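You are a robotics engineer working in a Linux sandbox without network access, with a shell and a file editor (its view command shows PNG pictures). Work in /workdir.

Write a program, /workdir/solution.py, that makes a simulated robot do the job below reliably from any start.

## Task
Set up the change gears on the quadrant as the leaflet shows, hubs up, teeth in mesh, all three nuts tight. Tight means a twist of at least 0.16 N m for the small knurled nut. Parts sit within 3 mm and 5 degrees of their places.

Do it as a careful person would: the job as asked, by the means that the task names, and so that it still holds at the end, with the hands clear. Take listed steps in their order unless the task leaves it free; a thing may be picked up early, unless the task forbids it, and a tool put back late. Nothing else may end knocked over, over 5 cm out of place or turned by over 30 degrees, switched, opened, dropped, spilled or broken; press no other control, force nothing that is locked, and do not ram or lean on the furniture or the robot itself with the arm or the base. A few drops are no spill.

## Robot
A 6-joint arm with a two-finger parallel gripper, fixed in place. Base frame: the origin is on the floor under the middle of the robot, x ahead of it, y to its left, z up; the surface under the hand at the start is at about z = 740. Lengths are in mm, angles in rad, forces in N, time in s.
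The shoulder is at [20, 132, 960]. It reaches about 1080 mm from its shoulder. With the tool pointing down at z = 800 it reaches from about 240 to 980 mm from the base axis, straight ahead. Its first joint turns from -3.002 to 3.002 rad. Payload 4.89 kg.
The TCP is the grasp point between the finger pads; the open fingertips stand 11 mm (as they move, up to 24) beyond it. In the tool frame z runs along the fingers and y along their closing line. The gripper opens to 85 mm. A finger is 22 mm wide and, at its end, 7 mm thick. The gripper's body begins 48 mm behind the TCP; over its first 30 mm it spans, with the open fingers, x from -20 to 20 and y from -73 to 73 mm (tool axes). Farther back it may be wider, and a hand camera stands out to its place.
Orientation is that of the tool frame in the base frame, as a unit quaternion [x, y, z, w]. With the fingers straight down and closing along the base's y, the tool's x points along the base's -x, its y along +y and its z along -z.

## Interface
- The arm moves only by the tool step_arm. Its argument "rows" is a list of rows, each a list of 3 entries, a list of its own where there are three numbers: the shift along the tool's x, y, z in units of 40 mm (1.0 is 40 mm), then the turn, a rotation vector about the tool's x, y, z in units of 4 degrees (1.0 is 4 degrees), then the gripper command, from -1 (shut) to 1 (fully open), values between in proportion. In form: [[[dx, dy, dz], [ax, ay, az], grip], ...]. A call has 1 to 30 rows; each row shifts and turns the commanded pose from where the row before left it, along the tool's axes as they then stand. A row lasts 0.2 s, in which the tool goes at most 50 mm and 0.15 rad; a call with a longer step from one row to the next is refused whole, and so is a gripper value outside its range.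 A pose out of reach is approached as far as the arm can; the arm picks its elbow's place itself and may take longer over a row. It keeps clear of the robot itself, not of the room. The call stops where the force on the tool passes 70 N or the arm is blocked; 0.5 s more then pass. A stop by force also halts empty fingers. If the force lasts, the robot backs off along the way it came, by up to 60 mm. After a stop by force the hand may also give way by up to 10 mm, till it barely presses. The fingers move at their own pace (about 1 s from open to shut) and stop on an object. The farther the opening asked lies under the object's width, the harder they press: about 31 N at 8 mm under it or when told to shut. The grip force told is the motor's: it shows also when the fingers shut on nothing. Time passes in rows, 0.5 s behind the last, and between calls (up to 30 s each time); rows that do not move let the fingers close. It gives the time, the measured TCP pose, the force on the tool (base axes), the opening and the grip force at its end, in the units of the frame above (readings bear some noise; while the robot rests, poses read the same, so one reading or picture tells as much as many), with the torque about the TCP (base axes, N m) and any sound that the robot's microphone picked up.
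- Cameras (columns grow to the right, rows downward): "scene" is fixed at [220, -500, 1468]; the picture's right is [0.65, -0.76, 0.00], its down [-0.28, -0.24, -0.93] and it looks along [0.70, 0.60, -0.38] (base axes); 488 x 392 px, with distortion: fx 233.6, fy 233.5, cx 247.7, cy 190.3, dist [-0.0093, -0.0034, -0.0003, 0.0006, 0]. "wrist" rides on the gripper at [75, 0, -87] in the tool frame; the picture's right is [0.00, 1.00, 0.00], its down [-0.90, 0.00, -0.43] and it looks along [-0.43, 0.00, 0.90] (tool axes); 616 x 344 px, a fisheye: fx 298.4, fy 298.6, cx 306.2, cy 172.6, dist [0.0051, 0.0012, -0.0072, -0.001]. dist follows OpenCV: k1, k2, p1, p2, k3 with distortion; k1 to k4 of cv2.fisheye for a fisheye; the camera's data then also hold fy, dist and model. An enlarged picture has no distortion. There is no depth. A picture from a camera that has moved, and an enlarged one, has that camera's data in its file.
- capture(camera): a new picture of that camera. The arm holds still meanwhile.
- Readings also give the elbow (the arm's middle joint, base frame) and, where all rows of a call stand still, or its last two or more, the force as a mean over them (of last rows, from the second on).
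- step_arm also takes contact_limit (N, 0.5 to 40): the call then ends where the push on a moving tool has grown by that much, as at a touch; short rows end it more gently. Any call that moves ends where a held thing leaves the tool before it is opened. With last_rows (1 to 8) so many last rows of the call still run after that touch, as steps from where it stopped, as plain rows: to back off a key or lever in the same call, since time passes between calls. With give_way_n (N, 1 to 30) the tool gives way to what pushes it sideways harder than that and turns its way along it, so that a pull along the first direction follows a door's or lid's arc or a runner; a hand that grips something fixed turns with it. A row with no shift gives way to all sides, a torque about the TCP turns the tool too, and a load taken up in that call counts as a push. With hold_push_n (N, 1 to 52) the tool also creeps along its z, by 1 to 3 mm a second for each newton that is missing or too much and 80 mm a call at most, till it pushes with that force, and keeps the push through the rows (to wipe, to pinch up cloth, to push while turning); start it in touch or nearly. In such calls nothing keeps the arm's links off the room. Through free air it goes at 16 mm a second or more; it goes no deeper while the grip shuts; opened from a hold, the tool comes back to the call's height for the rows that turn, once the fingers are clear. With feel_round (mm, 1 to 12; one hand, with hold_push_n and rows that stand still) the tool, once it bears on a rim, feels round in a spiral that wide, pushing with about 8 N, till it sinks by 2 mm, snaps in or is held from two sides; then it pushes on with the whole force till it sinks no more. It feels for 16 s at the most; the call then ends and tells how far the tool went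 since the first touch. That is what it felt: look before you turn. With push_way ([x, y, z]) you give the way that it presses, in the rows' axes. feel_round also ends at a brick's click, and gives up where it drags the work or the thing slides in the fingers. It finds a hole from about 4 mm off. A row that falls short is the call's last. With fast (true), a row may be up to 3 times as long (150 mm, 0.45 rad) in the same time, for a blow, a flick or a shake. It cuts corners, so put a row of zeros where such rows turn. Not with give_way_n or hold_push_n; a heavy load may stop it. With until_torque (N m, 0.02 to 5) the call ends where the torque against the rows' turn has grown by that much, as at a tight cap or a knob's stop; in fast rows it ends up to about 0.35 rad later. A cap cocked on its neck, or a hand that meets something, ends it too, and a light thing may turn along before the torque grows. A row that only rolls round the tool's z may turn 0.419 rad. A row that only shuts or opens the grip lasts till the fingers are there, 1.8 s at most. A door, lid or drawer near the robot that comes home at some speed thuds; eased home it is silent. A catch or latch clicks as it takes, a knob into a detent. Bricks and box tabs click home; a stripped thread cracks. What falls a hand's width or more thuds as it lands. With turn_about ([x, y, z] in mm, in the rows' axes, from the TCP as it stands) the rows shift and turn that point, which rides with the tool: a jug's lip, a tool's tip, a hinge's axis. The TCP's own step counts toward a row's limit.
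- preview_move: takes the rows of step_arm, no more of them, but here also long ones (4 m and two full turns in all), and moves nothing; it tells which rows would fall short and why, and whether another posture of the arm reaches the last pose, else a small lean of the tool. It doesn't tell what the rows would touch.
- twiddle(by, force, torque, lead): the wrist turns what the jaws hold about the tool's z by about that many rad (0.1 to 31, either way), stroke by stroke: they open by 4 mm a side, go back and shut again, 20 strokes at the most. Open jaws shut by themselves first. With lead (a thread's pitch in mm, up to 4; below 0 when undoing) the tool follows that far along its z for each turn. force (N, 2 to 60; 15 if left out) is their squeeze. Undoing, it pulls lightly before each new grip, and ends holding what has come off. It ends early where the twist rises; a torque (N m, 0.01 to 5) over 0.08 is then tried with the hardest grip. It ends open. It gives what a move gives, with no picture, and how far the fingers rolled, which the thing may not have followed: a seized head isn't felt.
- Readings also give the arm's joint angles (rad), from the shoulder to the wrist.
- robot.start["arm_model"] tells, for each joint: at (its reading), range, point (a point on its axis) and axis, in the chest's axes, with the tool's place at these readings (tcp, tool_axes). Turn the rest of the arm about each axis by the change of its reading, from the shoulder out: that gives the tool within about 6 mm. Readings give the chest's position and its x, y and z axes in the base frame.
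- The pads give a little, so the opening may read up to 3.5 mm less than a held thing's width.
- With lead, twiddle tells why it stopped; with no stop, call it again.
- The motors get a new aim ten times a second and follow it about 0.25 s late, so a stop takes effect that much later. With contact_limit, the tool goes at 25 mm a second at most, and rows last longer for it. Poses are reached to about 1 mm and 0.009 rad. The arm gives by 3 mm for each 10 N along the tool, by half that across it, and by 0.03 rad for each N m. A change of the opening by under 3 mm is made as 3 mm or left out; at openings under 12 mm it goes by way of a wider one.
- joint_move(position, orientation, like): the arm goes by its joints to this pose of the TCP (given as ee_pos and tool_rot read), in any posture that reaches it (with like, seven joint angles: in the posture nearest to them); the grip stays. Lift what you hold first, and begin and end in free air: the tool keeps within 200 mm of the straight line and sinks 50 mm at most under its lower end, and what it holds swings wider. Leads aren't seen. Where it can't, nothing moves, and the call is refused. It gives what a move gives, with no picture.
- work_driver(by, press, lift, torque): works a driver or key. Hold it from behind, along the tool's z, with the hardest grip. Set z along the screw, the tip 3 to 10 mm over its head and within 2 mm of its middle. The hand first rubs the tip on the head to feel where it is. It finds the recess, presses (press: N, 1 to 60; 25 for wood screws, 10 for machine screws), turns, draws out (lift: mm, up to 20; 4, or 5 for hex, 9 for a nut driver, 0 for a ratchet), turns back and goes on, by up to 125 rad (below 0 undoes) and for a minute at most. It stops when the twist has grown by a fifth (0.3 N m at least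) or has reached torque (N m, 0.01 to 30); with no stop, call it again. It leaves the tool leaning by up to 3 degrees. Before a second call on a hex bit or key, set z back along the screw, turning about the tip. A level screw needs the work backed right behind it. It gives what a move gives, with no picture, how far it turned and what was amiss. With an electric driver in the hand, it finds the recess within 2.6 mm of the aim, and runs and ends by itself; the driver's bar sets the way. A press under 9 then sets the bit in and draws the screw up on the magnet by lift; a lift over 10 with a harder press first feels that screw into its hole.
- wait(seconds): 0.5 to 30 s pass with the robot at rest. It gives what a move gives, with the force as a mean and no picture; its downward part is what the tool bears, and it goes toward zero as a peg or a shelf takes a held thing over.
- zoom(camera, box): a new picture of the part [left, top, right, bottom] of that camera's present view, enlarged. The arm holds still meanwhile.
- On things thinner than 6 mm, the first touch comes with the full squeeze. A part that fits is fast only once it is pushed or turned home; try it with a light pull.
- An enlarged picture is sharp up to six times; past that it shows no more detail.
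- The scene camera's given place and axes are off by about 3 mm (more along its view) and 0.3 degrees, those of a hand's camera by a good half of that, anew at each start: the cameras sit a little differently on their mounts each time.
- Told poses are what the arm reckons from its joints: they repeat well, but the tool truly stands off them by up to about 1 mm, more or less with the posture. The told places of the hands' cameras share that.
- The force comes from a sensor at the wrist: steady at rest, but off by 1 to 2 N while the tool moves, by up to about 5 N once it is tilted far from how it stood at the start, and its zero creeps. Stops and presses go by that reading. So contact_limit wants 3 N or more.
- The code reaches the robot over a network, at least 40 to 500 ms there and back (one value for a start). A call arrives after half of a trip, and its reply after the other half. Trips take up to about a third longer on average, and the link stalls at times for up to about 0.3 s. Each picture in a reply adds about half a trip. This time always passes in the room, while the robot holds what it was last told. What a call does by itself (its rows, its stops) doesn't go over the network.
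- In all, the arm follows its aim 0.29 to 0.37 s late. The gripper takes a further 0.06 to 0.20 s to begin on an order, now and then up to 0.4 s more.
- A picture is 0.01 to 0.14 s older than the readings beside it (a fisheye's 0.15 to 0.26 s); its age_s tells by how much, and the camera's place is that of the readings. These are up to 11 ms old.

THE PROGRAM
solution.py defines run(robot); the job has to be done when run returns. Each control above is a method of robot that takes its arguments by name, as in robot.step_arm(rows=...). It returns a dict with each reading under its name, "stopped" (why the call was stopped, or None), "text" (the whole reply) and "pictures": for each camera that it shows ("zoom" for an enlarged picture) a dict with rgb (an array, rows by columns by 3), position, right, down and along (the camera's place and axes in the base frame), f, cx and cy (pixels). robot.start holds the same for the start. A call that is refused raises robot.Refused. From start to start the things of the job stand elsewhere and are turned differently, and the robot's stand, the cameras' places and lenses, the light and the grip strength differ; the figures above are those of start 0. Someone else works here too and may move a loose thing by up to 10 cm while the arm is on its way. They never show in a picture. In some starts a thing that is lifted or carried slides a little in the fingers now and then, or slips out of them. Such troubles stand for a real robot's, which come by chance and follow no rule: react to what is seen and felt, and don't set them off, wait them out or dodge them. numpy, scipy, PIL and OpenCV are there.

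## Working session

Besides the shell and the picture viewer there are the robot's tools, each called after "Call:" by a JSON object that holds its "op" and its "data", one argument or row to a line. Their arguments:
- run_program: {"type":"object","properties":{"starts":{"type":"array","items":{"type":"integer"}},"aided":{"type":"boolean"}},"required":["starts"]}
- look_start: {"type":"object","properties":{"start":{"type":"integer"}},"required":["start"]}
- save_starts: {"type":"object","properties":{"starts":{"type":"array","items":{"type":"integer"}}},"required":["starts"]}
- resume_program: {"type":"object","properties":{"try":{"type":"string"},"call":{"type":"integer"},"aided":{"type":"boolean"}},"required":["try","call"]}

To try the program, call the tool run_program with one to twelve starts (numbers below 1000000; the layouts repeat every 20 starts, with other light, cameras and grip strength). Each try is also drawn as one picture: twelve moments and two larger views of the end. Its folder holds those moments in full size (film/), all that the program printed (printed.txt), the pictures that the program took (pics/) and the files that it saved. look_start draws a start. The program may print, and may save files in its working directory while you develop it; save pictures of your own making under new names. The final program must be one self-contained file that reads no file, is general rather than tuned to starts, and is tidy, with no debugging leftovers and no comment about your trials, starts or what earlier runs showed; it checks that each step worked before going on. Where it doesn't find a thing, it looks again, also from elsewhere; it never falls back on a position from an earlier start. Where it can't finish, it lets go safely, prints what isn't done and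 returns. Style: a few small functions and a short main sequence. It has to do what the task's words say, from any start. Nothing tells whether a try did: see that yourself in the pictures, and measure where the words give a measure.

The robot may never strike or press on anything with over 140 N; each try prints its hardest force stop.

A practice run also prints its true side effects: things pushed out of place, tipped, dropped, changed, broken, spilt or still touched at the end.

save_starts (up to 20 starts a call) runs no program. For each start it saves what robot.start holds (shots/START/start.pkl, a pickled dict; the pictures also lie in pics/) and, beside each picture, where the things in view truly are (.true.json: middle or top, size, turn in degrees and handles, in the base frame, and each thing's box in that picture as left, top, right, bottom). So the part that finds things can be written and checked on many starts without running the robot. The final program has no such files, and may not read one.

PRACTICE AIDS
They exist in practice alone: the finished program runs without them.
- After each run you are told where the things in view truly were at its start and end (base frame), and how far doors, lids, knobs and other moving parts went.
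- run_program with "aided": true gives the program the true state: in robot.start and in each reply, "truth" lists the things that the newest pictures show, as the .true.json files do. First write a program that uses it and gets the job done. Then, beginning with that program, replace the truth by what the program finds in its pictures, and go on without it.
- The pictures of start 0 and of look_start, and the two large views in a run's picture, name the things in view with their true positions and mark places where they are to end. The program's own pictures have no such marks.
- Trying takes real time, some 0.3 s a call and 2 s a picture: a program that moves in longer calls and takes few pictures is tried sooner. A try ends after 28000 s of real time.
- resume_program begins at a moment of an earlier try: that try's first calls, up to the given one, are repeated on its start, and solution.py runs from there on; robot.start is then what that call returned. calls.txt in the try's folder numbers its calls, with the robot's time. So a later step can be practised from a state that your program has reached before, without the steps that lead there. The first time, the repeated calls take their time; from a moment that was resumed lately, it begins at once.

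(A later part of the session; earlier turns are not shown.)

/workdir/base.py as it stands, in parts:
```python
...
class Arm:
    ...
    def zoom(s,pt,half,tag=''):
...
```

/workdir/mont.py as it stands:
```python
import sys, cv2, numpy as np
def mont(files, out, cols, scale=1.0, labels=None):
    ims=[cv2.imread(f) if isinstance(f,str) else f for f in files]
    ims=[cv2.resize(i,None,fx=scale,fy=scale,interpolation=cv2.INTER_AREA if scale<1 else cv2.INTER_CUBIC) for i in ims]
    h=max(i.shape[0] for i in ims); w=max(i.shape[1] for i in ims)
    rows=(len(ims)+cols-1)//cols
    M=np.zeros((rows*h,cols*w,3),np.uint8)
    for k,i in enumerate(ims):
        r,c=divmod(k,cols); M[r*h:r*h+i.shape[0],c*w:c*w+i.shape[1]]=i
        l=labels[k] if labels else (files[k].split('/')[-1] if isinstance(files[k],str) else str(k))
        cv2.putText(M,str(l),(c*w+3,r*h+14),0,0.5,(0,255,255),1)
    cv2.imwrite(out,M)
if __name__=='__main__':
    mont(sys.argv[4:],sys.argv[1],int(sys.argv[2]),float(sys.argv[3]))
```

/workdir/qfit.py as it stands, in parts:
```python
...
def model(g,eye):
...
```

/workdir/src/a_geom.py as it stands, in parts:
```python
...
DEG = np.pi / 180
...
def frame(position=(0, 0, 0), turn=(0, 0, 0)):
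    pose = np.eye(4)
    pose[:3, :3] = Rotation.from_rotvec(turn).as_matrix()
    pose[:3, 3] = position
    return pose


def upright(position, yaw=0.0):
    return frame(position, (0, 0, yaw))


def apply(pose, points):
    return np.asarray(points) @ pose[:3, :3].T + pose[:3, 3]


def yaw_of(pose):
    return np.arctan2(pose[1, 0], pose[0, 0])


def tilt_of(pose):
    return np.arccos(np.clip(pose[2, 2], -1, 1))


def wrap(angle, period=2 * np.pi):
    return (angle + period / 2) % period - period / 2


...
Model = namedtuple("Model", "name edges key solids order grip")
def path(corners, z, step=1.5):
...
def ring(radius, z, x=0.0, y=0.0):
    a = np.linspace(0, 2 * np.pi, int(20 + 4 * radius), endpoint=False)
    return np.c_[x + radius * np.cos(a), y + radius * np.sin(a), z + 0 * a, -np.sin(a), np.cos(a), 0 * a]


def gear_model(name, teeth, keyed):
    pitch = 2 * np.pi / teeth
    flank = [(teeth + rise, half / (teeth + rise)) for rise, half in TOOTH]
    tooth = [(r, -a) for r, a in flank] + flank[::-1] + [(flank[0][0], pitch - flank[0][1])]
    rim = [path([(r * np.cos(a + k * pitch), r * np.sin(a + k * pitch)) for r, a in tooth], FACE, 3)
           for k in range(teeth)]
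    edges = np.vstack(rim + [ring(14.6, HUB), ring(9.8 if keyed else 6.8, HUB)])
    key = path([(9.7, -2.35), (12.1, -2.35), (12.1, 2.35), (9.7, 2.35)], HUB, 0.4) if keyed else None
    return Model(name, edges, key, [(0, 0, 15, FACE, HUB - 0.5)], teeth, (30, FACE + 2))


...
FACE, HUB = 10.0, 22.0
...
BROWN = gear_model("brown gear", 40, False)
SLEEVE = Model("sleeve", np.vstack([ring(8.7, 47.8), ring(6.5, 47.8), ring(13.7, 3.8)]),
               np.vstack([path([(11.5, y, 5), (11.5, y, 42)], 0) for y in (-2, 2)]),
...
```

Call:
{"op": "run_program", "data": {
  "starts": [20,21,22,23,24,25,26,27,28,29],
  "aided": true
}}

```text
start 20: the program ran to its end; ended at 15 s after 9 calls; force stops 0; side effects: none; picture: runs/005_start20/film.png
truly, at the start (base frame, mm): keyed sleeve middle [557.0, 531.0, 764.0], turned -141.0 degrees; bright steel gear middle [748.0, 425.0, 751.0], turned -160.0 degrees; black keyed gear middle [697.0, 169.0, 751.0], turned 24.0 degrees; bronze keyed gear middle [548.0, 142.0, 751.0], turned 32.0 degrees; brown fibre gear middle [441.0, 611.0, 751.0], turned -63.0 degrees; small knurled nut middle [474.0, 113.0, 746.0], turned -73.0 degrees; small knurled nut middle [699.0, 31.0, 746.0], turned -20.0 degrees; small knurled nut middle [651.0, 39.0, 746.0], turned 99.0 degrees
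truly, at the end (base frame, mm): keyed sleeve middle [557.0, 531.0, 764.0], turned -141.0 degrees; bright steel gear middle [748.0, 425.0, 751.0], turned -160.0 degrees; black keyed gear middle [697.0, 169.0, 751.0], turned 24.0 degrees; bronze keyed gear middle [548.0, 142.0, 751.0], turned 32.0 degrees; brown fibre gear middle [441.0, 611.0, 751.0], turned -63.0 degrees; small knurled nut middle [474.0, 113.0, 746.0], turned -73.0 degrees; small knurled nut middle [699.0, 31.0, 746.0], turned -20.0 degrees; small knurled nut middle [651.0, 39.0, 746.0], turned 99.0 degrees

start 21: the program ran to its end; ended at 12 s after 9 calls; force stops 0; side effects: none; picture: runs/005_start21/film.png
truly, at the start (base frame, mm): keyed sleeve middle [821.0, -408.0, 764.0], turned 4.0 degrees; bright steel gear middle [859.0, -203.0, 751.0], turned 82.0 degrees; black keyed gear middle [576.0, -212.0, 751.0], turned 24.0 degrees; bronze keyed gear middle [1066.0, -161.0, 751.0], turned 135.0 degrees; brown fibre gear middle [874.0, 38.0, 751.0], turned -26.0 degrees; small knurled nut middle [717.0, -429.0, 746.0], turned -143.0 degrees; small knurled nut middle [644.0, -272.0, 746.0], turned -148.0 degrees; small knurled nut middle [564.0, -401.0, 746.0], turned -55.0 degrees
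truly, at the end (base frame, mm): keyed sleeve middle [821.0, -408.0, 764.0], turned 4.0 degrees; bright steel gear middle [859.0, -203.0, 751.0], turned 82.0 degrees; black keyed gear middle [576.0, -212.0, 751.0], turned 24.0 degrees; bronze keyed gear middle [1066.0, -161.0, 751.0], turned 135.0 degrees; brown fibre gear middle [874.0, 38.0, 751.0], turned -26.0 degrees; small knurled nut middle [717.0, -429.0, 746.0], turned -143.0 degrees; small knurled nut middle [644.0, -272.0, 746.0], turned -148.0 degrees; small knurled nut middle [564.0, -401.0, 746.0], turned -55.0 degrees

start 22: the program ran to its end; ended at 13 s after 9 calls; force stops 0; side effects: none; picture: runs/005_start22/film.png
truly, at the start (base frame, mm): keyed sleeve middle [527.0, -490.0, 764.0], turned -33.0 degrees; bright steel gear middle [726.0, -287.0, 751.0], turned 134.0 degrees; black keyed gear middle [518.0, -645.0, 751.0], turned -41.0 degrees; bronze keyed gear middle [894.0, -347.0, 751.0], turned -95.0 degrees; brown fibre gear middle [909.0, -206.0, 751.0], turned 18.0 degrees; small knurled nut middle [545.0, -335.0, 746.0], turned 156.0 degrees; small knurled nut middle [582.0, -386.0, 746.0], turned -119.0 degrees; small knurled nut middle [452.0, -545.0, 746.0], turned 117.0 degrees
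truly, at the end (base frame, mm): keyed sleeve middle [527.0, -490.0, 764.0], turned -33.0 degrees; bright steel gear middle [726.0, -287.0, 751.0], turned 134.0 degrees; black keyed gear middle [518.0, -645.0, 751.0], turned -41.0 degrees; bronze keyed gear middle [894.0, -347.0, 751.0], turned -95.0 degrees; brown fibre gear middle [909.0, -206.0, 751.0], turned 18.0 degrees; small knurled nut middle [545.0, -335.0, 746.0], turned 156.0 degrees; small knurled nut middle [582.0, -386.0, 746.0], turned -119.0 degrees; small knurled nut middle [452.0, -545.0, 746.0], turned 117.0 degrees

start 23: the program ran to its end; ended at 12 s after 9 calls; force stops 0; side effects: none; picture: runs/005_start23/film.png
truly, at the start (base frame, mm): keyed sleeve middle [1003.0, -226.0, 764.0], turned 25.0 degrees; bright steel gear middle [940.0, -87.0, 751.0], turned 157.0 degrees; black keyed gear middle [620.0, -447.0, 751.0], turned -81.0 degrees; bronze keyed gear middle [853.0, -149.0, 751.0], turned -54.0 degrees; brown fibre gear middle [603.0, -136.0, 751.0], turned -83.0 degrees; small knurled nut middle [530.0, -550.0, 746.0], turned -177.0 degrees; small knurled nut middle [529.0, -412.0, 746.0], turned 115.0 degrees; small knurled nut middle [785.0, -333.0, 746.0], turned -63.0 degrees
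truly, at the end (base frame, mm): keyed sleeve middle [1003.0, -226.0, 764.0], turned 25.0 degrees; bright steel gear middle [940.0, -87.0, 751.0], turned 157.0 degrees; black keyed gear middle [620.0, -447.0, 751.0], turned -81.0 degrees; bronze keyed gear middle [853.0, -149.0, 751.0], turned -54.0 degrees; brown fibre gear middle [603.0, -136.0, 751.0], turned -83.0 degrees; small knurled nut middle [530.0, -550.0, 746.0], turned -177.0 degrees; small knurled nut middle [529.0, -412.0, 746.0], turned 115.0 degrees; small knurled nut middle [785.0, -333.0, 746.0], turned -63.0 degrees

start 24: the program ran to its end; ended at 13 s after 9 calls; force stops 0; side effects: none; picture: runs/005_start24/film.png
truly, at the start (base frame, mm): keyed sleeve middle [730.0, -135.0, 764.0], turned -170.0 degrees; bright steel gear middle [631.0, -289.0, 751.0], turned 31.0 degrees; black keyed gear middle [459.0, -427.0, 751.0], turned 102.0 degrees; bronze keyed gear middle [869.0, -238.0, 751.0], turned -50.0 degrees; brown fibre gear middle [823.0, -85.0, 751.0], turned 89.0 degrees; small knurled nut middle [656.0, -216.0, 746.0], turned -156.0 degrees; small knurled nut middle [678.0, -443.0, 746.0], turned 9.0 degrees; small knurled nut middle [660.0, -682.0, 746.0], turned 128.0 degrees
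truly, at the end (base frame, mm): keyed sleeve middle [730.0, -135.0, 764.0], turned -170.0 degrees; bright steel gear middle [631.0, -289.0, 751.0], turned 31.0 degrees; black keyed gear middle [459.0, -427.0, 751.0], turned 102.0 degrees; bronze keyed gear middle [869.0, -238.0, 751.0], turned -50.0 degrees; brown fibre gear middle [823.0, -85.0, 751.0], turned 89.0 degrees; small knurled nut middle [656.0, -216.0, 746.0], turned -156.0 degrees; small knurled nut middle [678.0, -443.0, 746.0], turned 9.0 degrees; small knurled nut middle [660.0, -682.0, 746.0], turned 128.0 degrees

start 25: the program ran to its end; ended at 14 s after 9 calls; force stops 0; side effects: none; picture: runs/005_start25/film.png
truly, at the start (base frame, mm): keyed sleeve middle [535.0, -204.0, 764.0], turned 115.0 degrees; bright steel gear middle [790.0, -411.0, 751.0], turned -95.0 degrees; black keyed gear middle [484.0, -537.0, 751.0], turned -10.0 degrees; bronze keyed gear middle [639.0, -204.0, 751.0], turned -71.0 degrees; brown fibre gear middle [955.0, -229.0, 751.0], turned 149.0 degrees; small knurled nut middle [557.0, -405.0, 746.0], turned 152.0 degrees; small knurled nut middle [647.0, -483.0, 746.0], turned 99.0 degrees; small knurled nut middle [747.0, -482.0, 746.0], turned -119.0 degrees
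truly, at the end (base frame, mm): keyed sleeve middle [535.0, -204.0, 764.0], turned 115.0 degrees; bright steel gear middle [790.0, -411.0, 751.0], turned -95.0 degrees; black keyed gear middle [484.0, -537.0, 751.0], turned -10.0 degrees; bronze keyed gear middle [639.0, -204.0, 751.0], turned -71.0 degrees; brown fibre gear middle [955.0, -229.0, 751.0], turned 149.0 degrees; small knurled nut middle [557.0, -405.0, 746.0], turned 152.0 degrees; small knurled nut middle [647.0, -483.0, 746.0], turned 99.0 degrees; small knurled nut middle [747.0, -482.0, 746.0], turned -119.0 degrees

start 26: the program ran to its end; ended at 13 s after 9 calls; force stops 0; side effects: none; picture: runs/005_start26/film.png
truly, at the start (base frame, mm): keyed sleeve middle [647.0, 408.0, 764.0], turned 14.0 degrees; bright steel gear middle [579.0, 411.0, 751.0], turned -92.0 degrees; black keyed gear middle [777.0, -27.0, 751.0], turned -177.0 degrees; bronze keyed gear middle [758.0, 345.0, 751.0], turned -117.0 degrees; brown fibre gear middle [678.0, 495.0, 751.0], turned -178.0 degrees; small knurled nut middle [722.0, 279.0, 746.0], turned 23.0 degrees; small knurled nut middle [508.0, -17.0, 746.0], turned -105.0 degrees; small knurled nut middle [785.0, 116.0, 746.0], turned -159.0 degrees
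truly, at the end (base frame, mm): keyed sleeve middle [647.0, 408.0, 764.0], turned 14.0 degrees; bright steel gear middle [579.0, 411.0, 751.0], turned -92.0 degrees; black keyed gear middle [777.0, -27.0, 751.0], turned -177.0 degrees; bronze keyed gear middle [758.0, 345.0, 751.0], turned -117.0 degrees; brown fibre gear middle [678.0, 495.0, 751.0], turned -178.0 degrees; small knurled nut middle [722.0, 279.0, 746.0], turned 23.0 degrees; small knurled nut middle [508.0, -17.0, 746.0], turned -105.0 degrees; small knurled nut middle [785.0, 116.0, 746.0], turned -159.0 degrees

start 27: the program ran to its end; ended at 17 s after 9 calls; force stops 0; side effects: none; picture: runs/005_start27/film.png
truly, at the start (base frame, mm): keyed sleeve middle [539.0, -217.0, 764.0], turned 87.0 degrees; bright steel gear middle [722.0, -311.0, 751.0], turned 43.0 degrees; black keyed gear middle [614.0, -500.0, 751.0], turned -164.0 degrees; bronze keyed gear middle [757.0, -420.0, 751.0], turned 125.0 degrees; brown fibre gear middle [957.0, -131.0, 751.0], turned 118.0 degrees; small knurled nut middle [584.0, -245.0, 746.0], turned -55.0 degrees; small knurled nut middle [461.0, -571.0, 746.0], turned -156.0 degrees; small knurled nut middle [512.0, -696.0, 746.0], turned 33.0 degrees
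truly, at the end (base frame, mm): keyed sleeve middle [539.0, -217.0, 764.0], turned 87.0 degrees; bright steel gear middle [722.0, -311.0, 751.0], turned 43.0 degrees; black keyed gear middle [614.0, -500.0, 751.0], turned -164.0 degrees; bronze keyed gear middle [757.0, -420.0, 751.0], turned 125.0 degrees; brown fibre gear middle [957.0, -131.0, 751.0], turned 118.0 degrees; small knurled nut middle [584.0, -245.0, 746.0], turned -55.0 degrees

start 28: the program ran to its end; ended at 13 s after 9 calls; force stops 0; side effects: none; picture: runs/005_start28/film.png
truly, at the start (base frame, mm): keyed sleeve middle [586.0, -155.0, 764.0], turned -148.0 degrees; bright steel gear middle [859.0, -228.0, 751.0], turned -37.0 degrees; black keyed gear middle [665.0, -519.0, 751.0], turned -5.0 degrees; bronze keyed gear middle [978.0, -189.0, 751.0], turned -122.0 degrees; brown fibre gear middle [841.0, -360.0, 751.0], turned -94.0 degrees; small knurled nut middle [506.0, -504.0, 746.0], turned 179.0 degrees; small knurled nut middle [572.0, -286.0, 746.0], turned -54.0 degrees; small knurled nut middle [534.0, -578.0, 746.0], turned 30.0 degrees
truly, at the end (base frame, mm): keyed sleeve middle [586.0, -155.0, 764.0], turned -148.0 degrees; bright steel gear middle [859.0, -228.0, 751.0], turned -37.0 degrees; black keyed gear middle [665.0, -519.0, 751.0], turned -5.0 degrees; bronze keyed gear middle [978.0, -189.0, 751.0], turned -122.0 degrees; brown fibre gear middle [841.0, -360.0, 751.0], turned -94.0 degrees; small knurled nut middle [572.0, -286.0, 746.0], turned -54.0 degrees

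start 29: the program ran to its end; ended at 13 s after 9 calls; force stops 0; side effects: none; picture: runs/005_start29/film.png
truly, at the start (base frame, mm): keyed sleeve middle [486.0, -141.0, 764.0], turned -134.0 degrees; bright steel gear middle [771.0, -339.0, 751.0], turned 24.0 degrees; black keyed gear middle [570.0, -527.0, 751.0], turned 45.0 degrees; bronze keyed gear middle [623.0, -7.0, 751.0], turned -135.0 degrees; brown fibre gear middle [925.0, -147.0, 751.0], turned 62.0 degrees; small knurled nut middle [634.0, -475.0, 746.0], turned -42.0 degrees; small knurled nut middle [370.0, -430.0, 746.0], turned -111.0 degrees; small knurled nut middle [419.0, -527.0, 746.0], turned -173.0 degrees
truly, at the end (base frame, mm): keyed sleeve middle [486.0, -141.0, 764.0], turned -134.0 degrees; bright steel gear middle [771.0, -339.0, 751.0], turned 24.0 degrees; black keyed gear middle [570.0, -527.0, 751.0], turned 45.0 degrees; bronze keyed gear middle [623.0, -7.0, 751.0], turned -135.0 degrees; brown fibre gear middle [925.0, -147.0, 751.0], turned 62.0 degrees; small knurled nut middle [634.0, -475.0, 746.0], turned -42.0 degrees; small knurled nut middle [370.0, -430.0, 746.0], turned -111.0 degrees; small knurled nut middle [419.0, -527.0, 746.0], turned -173.0 degrees
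```

```bash
cd /workdir; cat > src/b_vision.py <<'EOF'


# ---------------------------------------------------------------- vision

class View:
    """A wrist-camera picture. mount: the camera's shift (mm), turn (mrad) and focal error (1/1000)."""

    def __init__(self, picture, mount):
        self.picture, self.mount = picture, mount
        self.told = frame(picture["position"])
        self.told[:3, :3] = np.c_[picture["right"], picture["down"], picture["along"]]
        self.image = cv2.GaussianBlur(np.log(np.float32(picture["rgb"]) + 12), (0, 0), 0.8)

    def camera(self):
        return self.told @ frame(self.mount[:3], self.mount[3:6] / 1000)

    def pixels(self, pose, points):
        return project(self.picture, apply(inv(self.camera()) @ pose, points), 1 + self.mount[6] / 1000)

    def sample(self, pixels):
        return cv2.remap(self.image, np.float32(pixels), None, cv2.INTER_LINEAR, borderValue=[np.nan] * 3)


def project(lens, points, stretch=1.0):
    flat = points[..., :2] / np.maximum(points[..., 2:], 1e-3)
    if lens.get("model") == "fisheye":
        radius = norm(flat, axis=-1, keepdims=True) + 1e-9
        angle = np.arctan(radius)
        flat = flat / radius * angle * np.polyval([*lens["dist"][::-1], 1], angle ** 2)
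    return flat * stretch * [lens["f"], lens.get("fy", lens["f"])] + [lens["cx"], lens["cy"]]


def visible(edges, solids, eye):
    """The edge points that no solid hides from the eye."""
    points, rays = edges[:, :3], eye - edges[:, :3]
    seen = np.ones(len(edges), bool)
    for x, y, radius, bottom, top in solids:
        enter, leave = np.sort(np.clip(([[bottom], [top]] - points[:, 2]) / rays[:, 2], 0, 1), axis=0)
        start = points[:, :2] - (x, y)
        nearest = np.clip(-(start * rays[:, :2]).sum(1) / ((rays[:, :2] ** 2).sum(1) + 1e-9), enter, leave)
        seen &= (norm(start + nearest[:, None] * rays[:, :2], axis=1) > radius - 0.15) | (leave <= enter)
    return edges[seen]


def outline(model, eye):
    """The model's edges as seen from the eye, with the sides of its tall solids."""
    edges = [model.edges]
    for x, y, radius, bottom, top in model.solids:
        away = np.hypot(eye[0] - x, eye[1] - y)
        if top - bottom > 15 and away > 3 * radius:
            for side in (-1, 1):
                a = np.arctan2(eye[1] - y, eye[0] - x) + side * np.arccos(radius / away)
                foot = (x + radius * np.cos(a), y + radius * np.sin(a))
                edges.append(path([(*foot, bottom + 2), (*foot, top - 1)], 0))
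    return visible(np.vstack(edges), model.solids, eye)


def directions(image):
    """Edge direction at each pixel as a complex number of twice its angle and a length below 1."""
    field = ((cv2.Sobel(image, -1, 1, 0) + 1j * cv2.Sobel(image, -1, 0, 1)) ** 2).sum(2)
    floor = 6 * np.nanmedian(abs(field)) if np.isfinite(field).any() else 1
    return np.nan_to_num(field / (abs(field) + floor + 1e-3))


def search(view, model, plane, reach, scale, yaws=None):
    """Slides the model over the plane, up to reach mm from its origin; gives peaks as (score, pose)."""
    margin = int(norm(model.edges[:, :2], axis=1).max() * scale) + 2
    half = int(reach * scale) + margin
    grid = np.dstack(np.meshgrid(*[np.arange(-half, half + 1) / scale] * 2))
    fields = {z: directions(view.sample(view.pixels(plane, np.dstack([grid, np.full(grid.shape[:2], z)]))))
              for z in np.unique(model.edges[:, 2].round(1))}
    if yaws is None:
        yaws = np.arange(4) * np.pi / 2 / model.order if model.order else [0.0]
    maps = []
    for yaw in yaws:
        turn = upright((0, 0, 0), yaw)
        edges = visible(model.edges, model.solids, inv(plane @ turn)[:3] @ view.camera()[:, 3])
        cells = np.round(margin - apply(turn, edges[:, :3])[:, 1::-1] * scale).astype(int)
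        weights = -((edges[:, 3] - 1j * edges[:, 4]) * np.exp(-1j * yaw)) ** 2 / len(edges)
        maps.append(0)
        for z, field in fields.items():
            kernel, level = np.zeros((2 * margin + 1,) * 2, np.complex64), edges[:, 2].round(1) == z
            np.add.at(kernel, tuple(cells[level].T), weights[level])
            maps[-1] += fftconvolve(field, kernel, "valid").real
    best, which = np.max(maps, 0), np.argmax(maps, 0)
    rows, cols = np.nonzero(best == cv2.dilate(best, np.ones((margin, margin), np.uint8)))
    peaks = sorted(zip(-best[rows, cols], rows, cols))[:6]
    return [(-score, plane @ upright((*grid[i + margin, j + margin], 0), yaws[which[i, j]]))
            for score, i, j in peaks]


def probe(view, pose, edges, window):
    """Looks across each edge point for the strongest edge within window mm.

    Gives the pixels found, the normals in mm per pixel, and which points found a clear edge.
    """
    pixels = view.pixels(pose, edges[:, :3])
    along = view.pixels(pose, edges[:, :3] + 0.1 * edges[:, 3:]) - pixels
    across = along[:, ::-1] * (-1, 1) / (norm(along, axis=1, keepdims=True) + 1e-9)
    scale = view.picture["f"] / norm(view.camera()[:3, 3] - pose[:3, 3])
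    steps = np.arange(-np.ceil(window * scale) - 2, np.ceil(window * scale) + 2.1, 0.5)
    profile = view.sample(pixels[:, None] + across[:, None] * steps[:, None])
    slope = np.nan_to_num(norm(profile[:, 4:] - profile[:, :-4], axis=2))
    peak = np.clip(slope.argmax(1), 1, slope.shape[1] - 2)
    before, top, after = (slope[np.arange(len(peak)), peak + k] for k in (-1, 0, 1))
    shift = steps[peak + 2] + np.clip(0.25 * (before - after) / (before - 2 * top + after - 1e-9), -0.5, 0.5)
    clear = (top > 0.06) & (top >= before) & (top >= after)
    return pixels + across * shift[:, None], across / scale, clear


def solve(residuals, spread):
    """One robust Gauss-Newton step from zero; spread is how far each unknown is thought to be off."""
    base = residuals(0 * spread)
    slopes = np.array([(residuals(0.01 * step) - base) / 0.01 for step in np.diag(spread)]).T
    step = 0 * spread
    for _ in range(8):
        weighted = slopes.T / (1 + (base + slopes @ step) ** 2 / 0.02) / 0.3
        step = -np.linalg.solve(weighted @ slopes + np.eye(len(step)), weighted @ base)
    return step * spread


def fit(views, model, pose, spread, windows=(1.5, 1.0, 0.6, 0.4, 0.4), calibrate=False):
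    """Refines a pose, and with calibrate the camera's mount; gives (share of edges found, pose).

    spread: how far the pose may be off along and about its own axes (mm, rad).
    """
    guess, mount, state = pose, views[0].mount, np.zeros(13)
    spread = np.r_[spread, np.array([2, 2, 2, 3, 3, 3, 3]) * calibrate]
    ...
EOF
```

```text
(no output)
```

```bash
cd /workdir; python3 - <<'EOF'
s=open('src/b_vision.py').read()
s=s[:s.index('def solve(')]
s+='''def solve(residuals, state, spread, weights):
    """One robust Gauss-Newton step; each unknown is expected within its spread of zero."""
    base = residuals(state * spread)
    slopes = np.array([residuals((state + 0.01 * step) * spread) - base for step in np.eye(len(state))]) * 100
    step = 0 * state
    for _ in range(10):
        weighted = slopes * weights / (0.02 + (base + step @ slopes) ** 2)
        step = -np.linalg.solve(weighted @ slopes.T + np.eye(len(state)), weighted @ base + state)
    return state + step


def fit(views, model, guess, spread, window=1.2, calibrate=False):
    """Refines a pose, and with calibrate the camera's mount; gives (share of edges found, pose).

    spread: how far the guess may be off, along and about its own axes (mm, rad).
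    """
    mount, before = views[0].mount, views[0].mount.copy()
    spread = np.r_[spread, np.array([2, 2, 2, 3, 3, 3, 3]) * calibrate]

    def posed(change):
        mount[:] = before + change[6:]
        return guess @ frame(change[:3], change[3:6])

    def residuals(change):
        pose = posed(change)
        return np.concatenate([((view.pixels(pose, edges[:, :3]) - pixels) * across).sum(1)
                               for view, edges, pixels, across, _ in found])

    state = np.zeros(13)
    for width in np.geomspace(window, 0.5, 5):
        pose, found = posed(state * spread), []
        for view in views:
            edges = outline(model, inv(pose)[:3] @ view.camera()[:, 3])
            found.append((view, edges, *probe(view, pose, edges, width)))
        clear = np.concatenate([entry[-1] for entry in found])
        state = solve(residuals, state, spread, clear * 60 * len(views) / len(clear))
    return np.mean(clear & (abs(residuals(state * spread)) < 0.3)), posed(state * spread)
'''
open('src/b_vision.py','w').write(s)
EOF
cat > devlib.py <<'EOF'
import glob,pickle,sys,time,os
for f in sorted(glob.glob('/workdir/src/[a-z]_*.py')): exec(compile(open(f).read(),f,'exec'))
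from mont import mont
np.set_printoptions(precision=2,suppress=True,linewidth=200)
def draw(view,model,pose,im=None,col=(0,255,0),up=1):
    if im is None:
        im=np.clip(255*(view.picture['rgb'][...,::-1]/255.)**0.7,0,255).astype(np.uint8).copy()
        if up>1: im=cv2.resize(im,None,fx=up,fy=up,interpolation=cv2.INTER_CUBIC)
    if model is None or pose is None: return im
    e=outline(model,inv(pose)[:3]@view.camera()[:,3])
    if model.key is not None: e=np.vstack([e,model.key])
    for a in (view.pixels(pose,e[:,:3])+.5)*up-.5:
        if np.abs(a).max()<5000: cv2.circle(im,tuple(int(v) for v in np.round(a*16)),14,col,-1,cv2.LINE_AA,4)
    return im
def ps(p): return f"{p[:3,3].round(2)} yaw {yaw_of(p)/DEG:.1f} tilt {tilt_of(p)/DEG:.1f}"
EOF
cat > t1.py <<'EOF'
from devlib import *
L=pickle.load(open('runs/003_start0/log.pkl','rb'))
mount=np.array([-2.19,-1.54,1.04,-1.3,.4,.3,-3.7])
T=[(SLEEVE,(557,531),-141),(STEEL,(748,425),-160),(BLACK,(697,169),24),(BRONZE,(548,142),32),(BROWN,(441,611),-63),(NUT,(651,39),99)]
ims=[]
for i in range(12):
    m,xy,yaw=T[i//2]; v=View(L[i][1],mount); t=time.time()
    pk=search(v,m,upright((*xy,739)),10,3)
    s,p=fit([v],m,pk[0][1],[2,2,2,.002,.002,.05])
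    print(m.name,[round(a[0],2) for a in pk],round(s,2),ps(p),round(wrap(yaw_of(p)-yaw*DEG,2*np.pi/max(1,m.order))/DEG,1),round(time.time()-t,2))
    ims.append(draw(v,m,p))
mont(ims,'v/a.png',4,0.8)
for s in range(20,30):
    out=[]
    for pic,_ in pickle.load(open(f'runs/005_start{s}/log.pkl','rb')):
        v=View(pic,np.zeros(7)); t=time.time()
        c=v.camera(); pl=upright((*(c[:3,3]+c[:3,2]*480)[:2],740))
        pk=search(v,QUADRANT,pl,400,0.5,np.arange(0,360,3)*DEG)
        out.append(f"{pk[0][0]:.2f}/{pk[1][0]:.2f} {pk[0][1][:2,3].round()} {yaw_of(pk[0][1])/DEG:.0f}")
    print(s,out,round(time.time()-t,1))
EOF
python3 t1.py
```

```text
sleeve [np.float32(0.93)] 0.58 [556.88 529.35 736.18] yaw -0.0 tilt 0.2 141.0 0.08
sleeve [np.float32(0.81)] 0.57 [555.99 529.2  739.29] yaw -0.0 tilt 0.1 141.0 0.05
steel gear [np.float32(0.86)] 0.89 [748.22 424.14 739.98] yaw 4.7 tilt 0.0 -0.3 0.15
steel gear [np.float32(0.71)] 0.86 [748.74 424.25 739.74] yaw 4.8 tilt 0.0 -0.2 0.15
black gear [np.float32(0.65)] 0.96 [696.83 166.97 739.16] yaw 4.2 tilt 0.0 0.2 0.23
black gear [np.float32(0.54)] 0.78 [696.98 167.94 739.74] yaw 4.2 tilt 0.1 0.2 0.22
bronze gear [np.float32(0.95)] 0.94 [546.91 141.47 739.47] yaw 13.5 tilt 0.0 -0.5 0.06
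bronze gear [np.float32(0.81)] 0.81 [548.37 141.43 739.76] yaw 13.5 tilt 0.0 -0.5 0.07
brown gear [np.float32(0.75)] 0.83 [441.01 610.01 739.56] yaw 0.2 tilt 0.1 0.2 0.13
brown gear [np.float32(0.77)] 0.81 [440.46 610.17 739.53] yaw 0.4 tilt 0.1 0.4 0.2
nut [np.float32(0.95)] 0.65 [650.54  37.97 735.01] yaw 0.0 tilt 0.0 -99.0 0.03
nut [np.float32(0.7), np.float32(0.32)] 0.68 [647.26  37.74 744.37] yaw -0.0 tilt 0.1 -99.0 0.03
20 ['0.60/0.30 [591. 310.] -90', '0.25/0.25 [ 679. -782.] 111', '0.75/0.34 [591. 312.] -90'] 10.8
21 ['0.57/0.32 [ 711. -339.] -135', '0.60/0.27 [ 711. -337.] -135', '0.27/0.27 [695. 296.] 45'] 9.5
22 ['0.31/0.30 [1097. -319.] -24', '0.60/0.30 [ 666. -446.] -135', '0.30/0.26 [249. 664.] 51'] 12.1
23 ['0.54/0.30 [ 675. -306.] -135', '0.62/0.29 [ 676. -308.] -135', '0.27/0.27 [389. 689.] 99'] 11.2
24 ['0.52/0.32 [ 670. -376.] -135', '0.62/0.27 [ 670. -377.] -135', '0.27/0.26 [685. 282.] 45'] 10.7
25 ['0.53/0.29 [ 706. -340.] -135', '0.60/0.31 [ 706. -341.] -135', '0.28/0.27 [695. 291.] 45'] 11.3
26 ['0.66/0.29 [642. 209.] -90', '0.28/0.26 [1014. -322.] 171', '0.73/0.31 [640. 208.] -90'] 12.2
27 ['0.52/0.27 [ 599. -377.] -135', '0.71/0.27 [ 599. -373.] -135', '0.27/0.26 [507. 163.] 45'] 10.4
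28 ['0.56/0.31 [ 708. -345.] -135', '0.60/0.29 [ 708. -340.] -135', '0.28/0.26 [642. 217.] 45'] 8.8
29 ['0.61/0.29 [ 635. -338.] -135', '0.64/0.32 [ 636. -339.] -135', '0.26/0.26 [520. 173.] 45'] 8.6/workdir/src/b_vision.py:62: RuntimeWarning: invalid value encountered in divide
  return np.nan_to_num(field / (abs(field) + floor + 1e-3))
```

View /workdir/v/a.png

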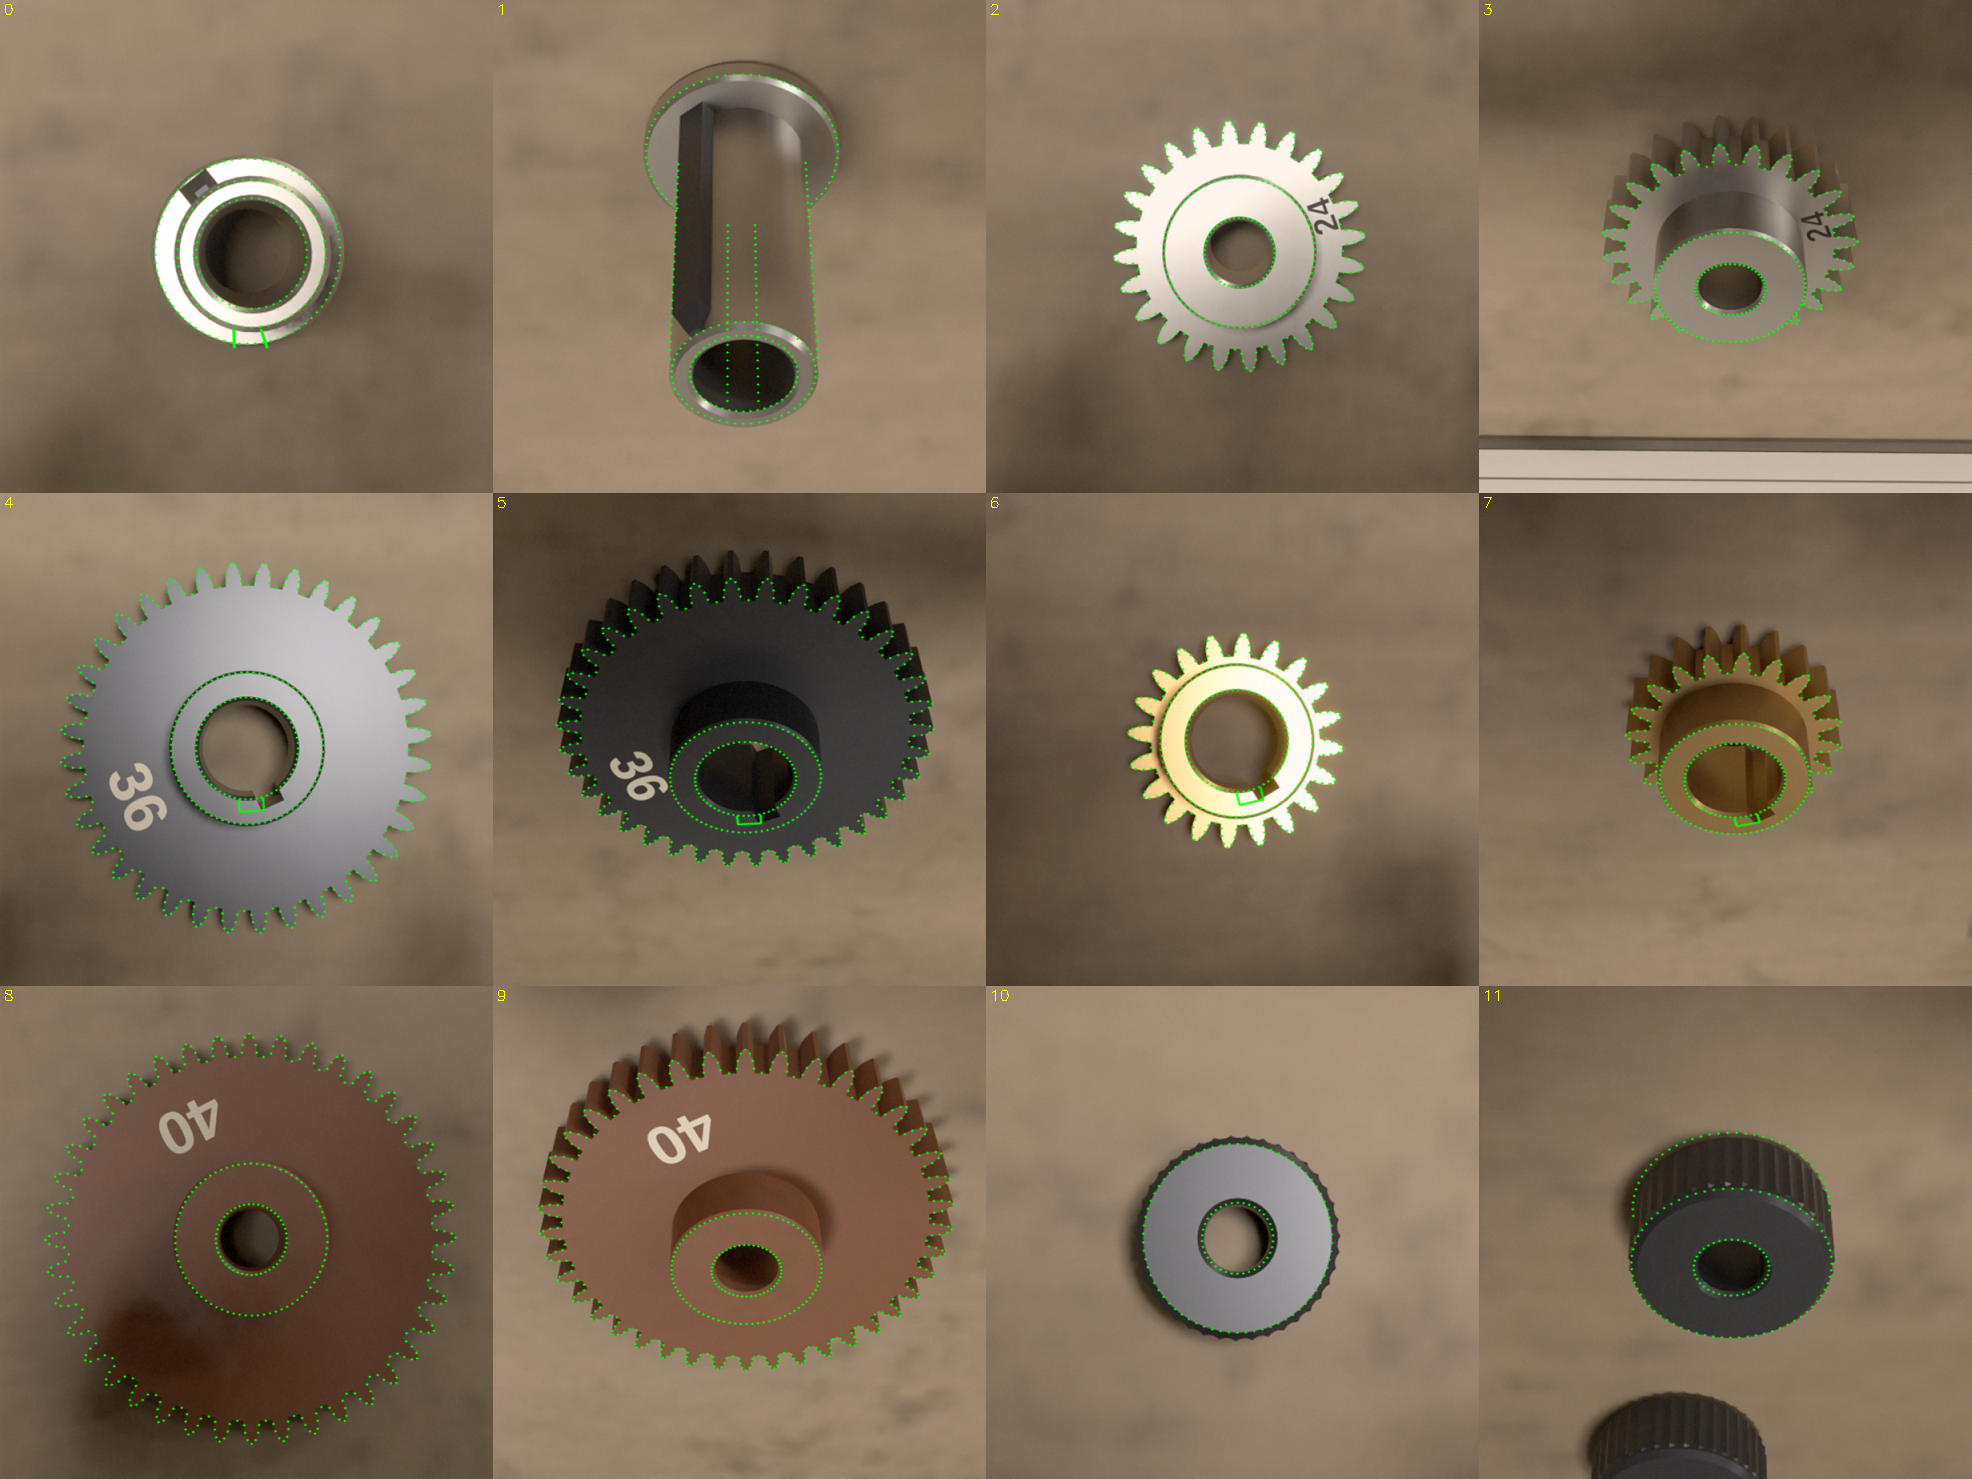

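```bash
cd /workdir; python3 - <<'EOF'
import json,numpy as np
Q={0:(591,311,-90),1:(711,-338,-135),2:(666,-446,-135),3:(675,-307,-135),4:(670,-376,-135),5:(706,-340,-135),6:(641,209,-90),7:(599,-375,-135),8:(708,-342,-135),9:(635,-338,-135)}
P=[]
for i,(x,y,a) in Q.items():
    a=np.radians(a)
    for t in json.load(open(f'shots/{i}/pics/000_scene.true.json'))['things']:
        d=np.array(t['centre'][:2])-(x,y); P.append((d@[np.cos(a),np.sin(a)],d@[-np.sin(a),np.cos(a)]))
P=np.array(P); print(np.sort(P[:,0]).round()[[0,1,2,3,4,-5,-4,-3,-2,-1]],np.sort(P[:,1]).round()[[0,1,2,3,4,-5,-4,-3,-2,-1]])
s=open('src/a_geom.py').read()
s=s[:s.index('SLEEVE = ')]
s+='''SLEEVE = Model("sleeve", rings((8.4, 48), (6.8, 48), (9, 47.4), (6.2, 47.4), (13.4, 4), (14, 3.4)),
               np.vstack([path([(9, y, 44), (11.5, y, 42), (11.5, y, 20)], 0, 0.8) for y in (-2, 2)]),
               [(0, 0, 9, 4, 47.3)], 0, (18, 22))
NUT = Model("nut", rings((12, 12), (5, 12), (12.9, 11), (12.9, 1)), None, [(0, 0, 12.9, 1.1, 10.9)], 0, (26, 2.5))
'''
s=s.replace('''def gear_model''','''def rings(*circles):
    return np.vstack([ring(*circle) for circle in circles])


def gear_model''')
s=s.replace("edges = np.vstack(rim + [ring(14.6, HUB), ring(9.8 if keyed else 6.8, HUB)])","edges = np.vstack([*rim, rings((14.6, HUB), (9.8 if keyed else 6.8, HUB))])")
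s=s.replace("[(0, 0, 15, FACE, HUB - 0.5)], teeth","[(0, 0, 15, FACE, HUB - 0.5), (0, 0, teeth + 2, 0, FACE - 0.5)], teeth")
open('src/a_geom.py','w').write(s)
s=open('src/b_vision.py').read()
s=s.replace("np.geomspace(window, 0.5, 5)","np.geomspace(window, 0.3, 6)")
s=s.replace('''    floor = 6 * np.nanmedian(abs(field)) if np.isfinite(field).any() else 1
    return np.nan_to_num(field / (abs(field) + floor + 1e-3))''','''    field = np.nan_to_num(field)
    return field / (abs(field) + 6 * np.median(np.append(abs(field[field != 0]), 1)) + 1e-3)''')
s=s.replace('''    fields = {z: directions(view.sample(view.pixels(plane, np.dstack([grid, np.full(grid.shape[:2], z)]))))
              for z in np.unique(model.edges[:, 2].round(1))}''','''    fields = {z: directions(view.sample(view.pixels(plane, np.dstack([grid, np.full(grid.shape[:2], z)]))))
              for z in np.unique(model.edges[:, 2].round())}''').replace("edges[:, 2].round(1) == z","edges[:, 2].round() == z")
s=s.replace("np.dstack(np.meshgrid(*[np.arange(-half, half + 1) / scale] * 2))","np.dstack(np.meshgrid(*[np.arange(-half, half + 1) / scale] * 2))")
s+='''

def key_scores(view, model, pose, turns):
    """How sharply the key's edges show if the part stands turned by each of these angles."""
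    scores = []
    for turn in turns:
        turned = pose @ upright((0, 0, 0), turn)
        edges = visible(model.key, model.solids, inv(turned)[:3] @ view.camera()[:, 3])
        pixels = view.pixels(turned, edges[:, :3])
        along = view.pixels(turned, edges[:, :3] + 0.1 * edges[:, 3:]) - pixels
        across = along[:, ::-1] * (-1, 1) / (norm(along, axis=1, keepdims=True) + 1e-9)
        across *= 0.45 * view.scale(pose)
        sides = view.sample(np.stack([pixels - across, pixels + across])) if len(edges) else np.zeros((2, 1, 3))
        scores.append(np.nansum(np.tanh(norm(sides[1] - sides[0], axis=1) / 0.4)) / len(model.key))
    return np.array(scores)
'''
s=s.replace('''    scale = view.picture["f"] / norm(view.camera()[:3, 3] - pose[:3, 3])
''','''    scale = view.scale(pose)
''').replace('''    def sample(self''','''    def scale(self, pose):
        return self.picture["f"] / norm(self.told[:3, 3] - pose[:3, 3])

    def sample(self''')
open('src/b_vision.py','w').write(s)
EOF
cat > src/c_arm.py <<'EOF'


# ---------------------------------------------------------------- arm

BASE = np.array([60.0, 0.0, 960.0])    # where the first two joint axes cross
FLIP = frame(turn=(0, np.pi, 0))
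TIPS = 23.4                            # fingertips beyond the TCP while they hold a part


class Trouble(Exception):
    """A step did not work."""


def tool(position, yaw, lean=0.0):
    """Fingers down, the camera behind them as seen along yaw; lean tips the fingers forward."""
    return upright(position, yaw) @ frame(turn=(0, -lean, 0)) @ FLIP


def heading(pose):
    return yaw_of(pose @ upright((0, 0, 0), -np.pi / 2)) + np.pi if False else np.arctan2(-pose[0, 1], pose[1, 1])


def raised(pose, height):
    return frame((0, 0, height)) @ pose


def bearing(point):
    """The first joint's angle with the wrist over this point."""
    x, y = point[:2] - BASE[:2]
    return np.arctan2(y, x) - np.arcsin(133 / max(np.hypot(x, y), 134))


def reachable(pose):
    wrist = apply(pose, (0, 0, -242))
    side = apply(upright((0, 0, 0), bearing(wrist)), (0, 1, 0))
    link = np.cross(pose[:3, 2], side)
    stretch = norm(wrist - BASE - 133 * side - 100 * link / norm(link))
    return 250 < stretch < 806 and abs(wrap(heading(pose) - bearing(wrist))) < 165 * DEG


class Arm:
    """Moves the tool between poses; aim is the commanded pose, pose the measured one."""

    def __init__(self, robot):
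        self.robot, self.grip, self.mount = robot, 1.0, np.zeros(7)
        self.aim = self.note(robot.start)
        start = robot.start["pictures"]["wrist"]
        self.lens, self.eye = start, inv(self.pose) @ View(start, self.mount).told

    def note(self, reply):
        self.reply, self.width = reply, reply["gripper_width"]
        self.pose = frame(reply["ee_pos"], Rotation.from_quat(reply["tool_rot"]).as_rotvec())
        return self.pose

    def rows(self, start, end, step):
        shift = end[:3, 3] - start[:3, 3]
        turn = Rotation.from_matrix(start[:3, :3].T @ end[:3, :3]).as_rotvec()
        count = int(max(norm(shift) / step, norm(turn) / min(0.14, 0.01 * step)) + 1)
        return [[(shift @ (start @ frame(turn=turn * k / count))[:3, :3] / count / 40).tolist(),
                 (turn / count / (4 * DEG)).tolist(), self.grip] for k in range(count)]

    def move(self, *poses, step=40.0, **options):
        """Goes through the poses, step mm a row; tells whether it got to the last one."""
        rows = [row for a, b in zip((self.aim, *poses), poses) for row in self.rows(a, b, step)]
        rows += [] if options else [[[0, 0, 0], [0, 0, 0], self.grip]] * 2
        for k in range(0, len(rows), 30):
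            self.note(self.robot.step_arm(rows=rows[k:k + 30], **options))
            if self.reply["stopped"]:
                break
        arrived = not self.reply["stopped"] and norm((self.pose - poses[-1])[:3, 3]) < 2.5
        self.aim = poses[-1] if arrived else self.pose
        return arrived

    def hold(self, count=2, **options):
        self.note(self.robot.step_arm(rows=[[[0, 0, 0], [0, 0, 0], self.grip]] * count, **options))

    def open(self, width):
        self.grip = width / 42.5 - 1
        self.hold()

    def travel(self, goal, floor, step=40.0):
        """Goes to the goal with the TCP no lower than floor on the way, never across the wrist's stop."""
        start, end = (raised(pose, max(0, floor - pose[2, 3])) for pose in (self.aim, goal))
        yaws = [bearing(pose[:3, 3]) + wrap(heading(pose) - bearing(pose[:3, 3])) for pose in (start, end)]
        way = [start, end, goal]
        if abs(yaws[1] - yaws[0]) > 2.5:
            way.insert(1, tool((start + end)[:3, 3] / 2, np.mean(yaws)))
        return self.move(*way, step=step)

    def look(self, point, radius):
        """An enlarged picture of a ball about the point."""
        local = apply(inv(self.pose @ self.eye), point)
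        middle, half = project(self.lens, local), self.lens["f"] * radius / norm(local)
        size = np.tile(self.lens["rgb"].shape[1::-1], 2)
        box = np.clip(np.r_[middle - half, middle + half], 0, size).round().astype(int)
        return View(self.robot.zoom(camera="wrist", box=box.tolist())["pictures"]["zoom"], self.mount)
EOF
sed -i 's/    return yaw_of(pose @ upright((0, 0, 0), -np.pi \/ 2)) + np.pi if False else /    return /' src/c_arm.py
python3 - <<'EOF'
import sys; sys.path.insert(0,'/workdir')
from devlib import *
p=tool((500,0,800),0.3,0.2); print(heading(p),p[:3,2])
for lean in (0,10,20,25,30,40):
    for z in (775,860,1100):
        print(lean,z,max(r for r in range(400,1300,2) if reachable(tool((r,0,z),-0.13,lean*DEG))),end=' | ')
    print()
EOF
```

```text
[-425. -381. -376. -343. -342.  280.  286.  288.  290.  296.] [-245. -243. -218. -217. -185.  144.  157.  165.  175.  209.]
0.30000000000000004 [ 0.19  0.06 -0.98]
0 775 972 | 0 860 962 | 0 1100 880 | 
10 775 1014 | 10 860 1006 | 10 1100 930 | 
20 775 1050 | 20 860 1046 | 20 1100 980 | 
25 775 1066 | 25 860 1064 | 25 1100 1002 | 
30 775 1080 | 30 860 1080 | 30 1100 1024 | 
40 775 1104 | 40 860 1106 | 40 1100 1062 | 
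```

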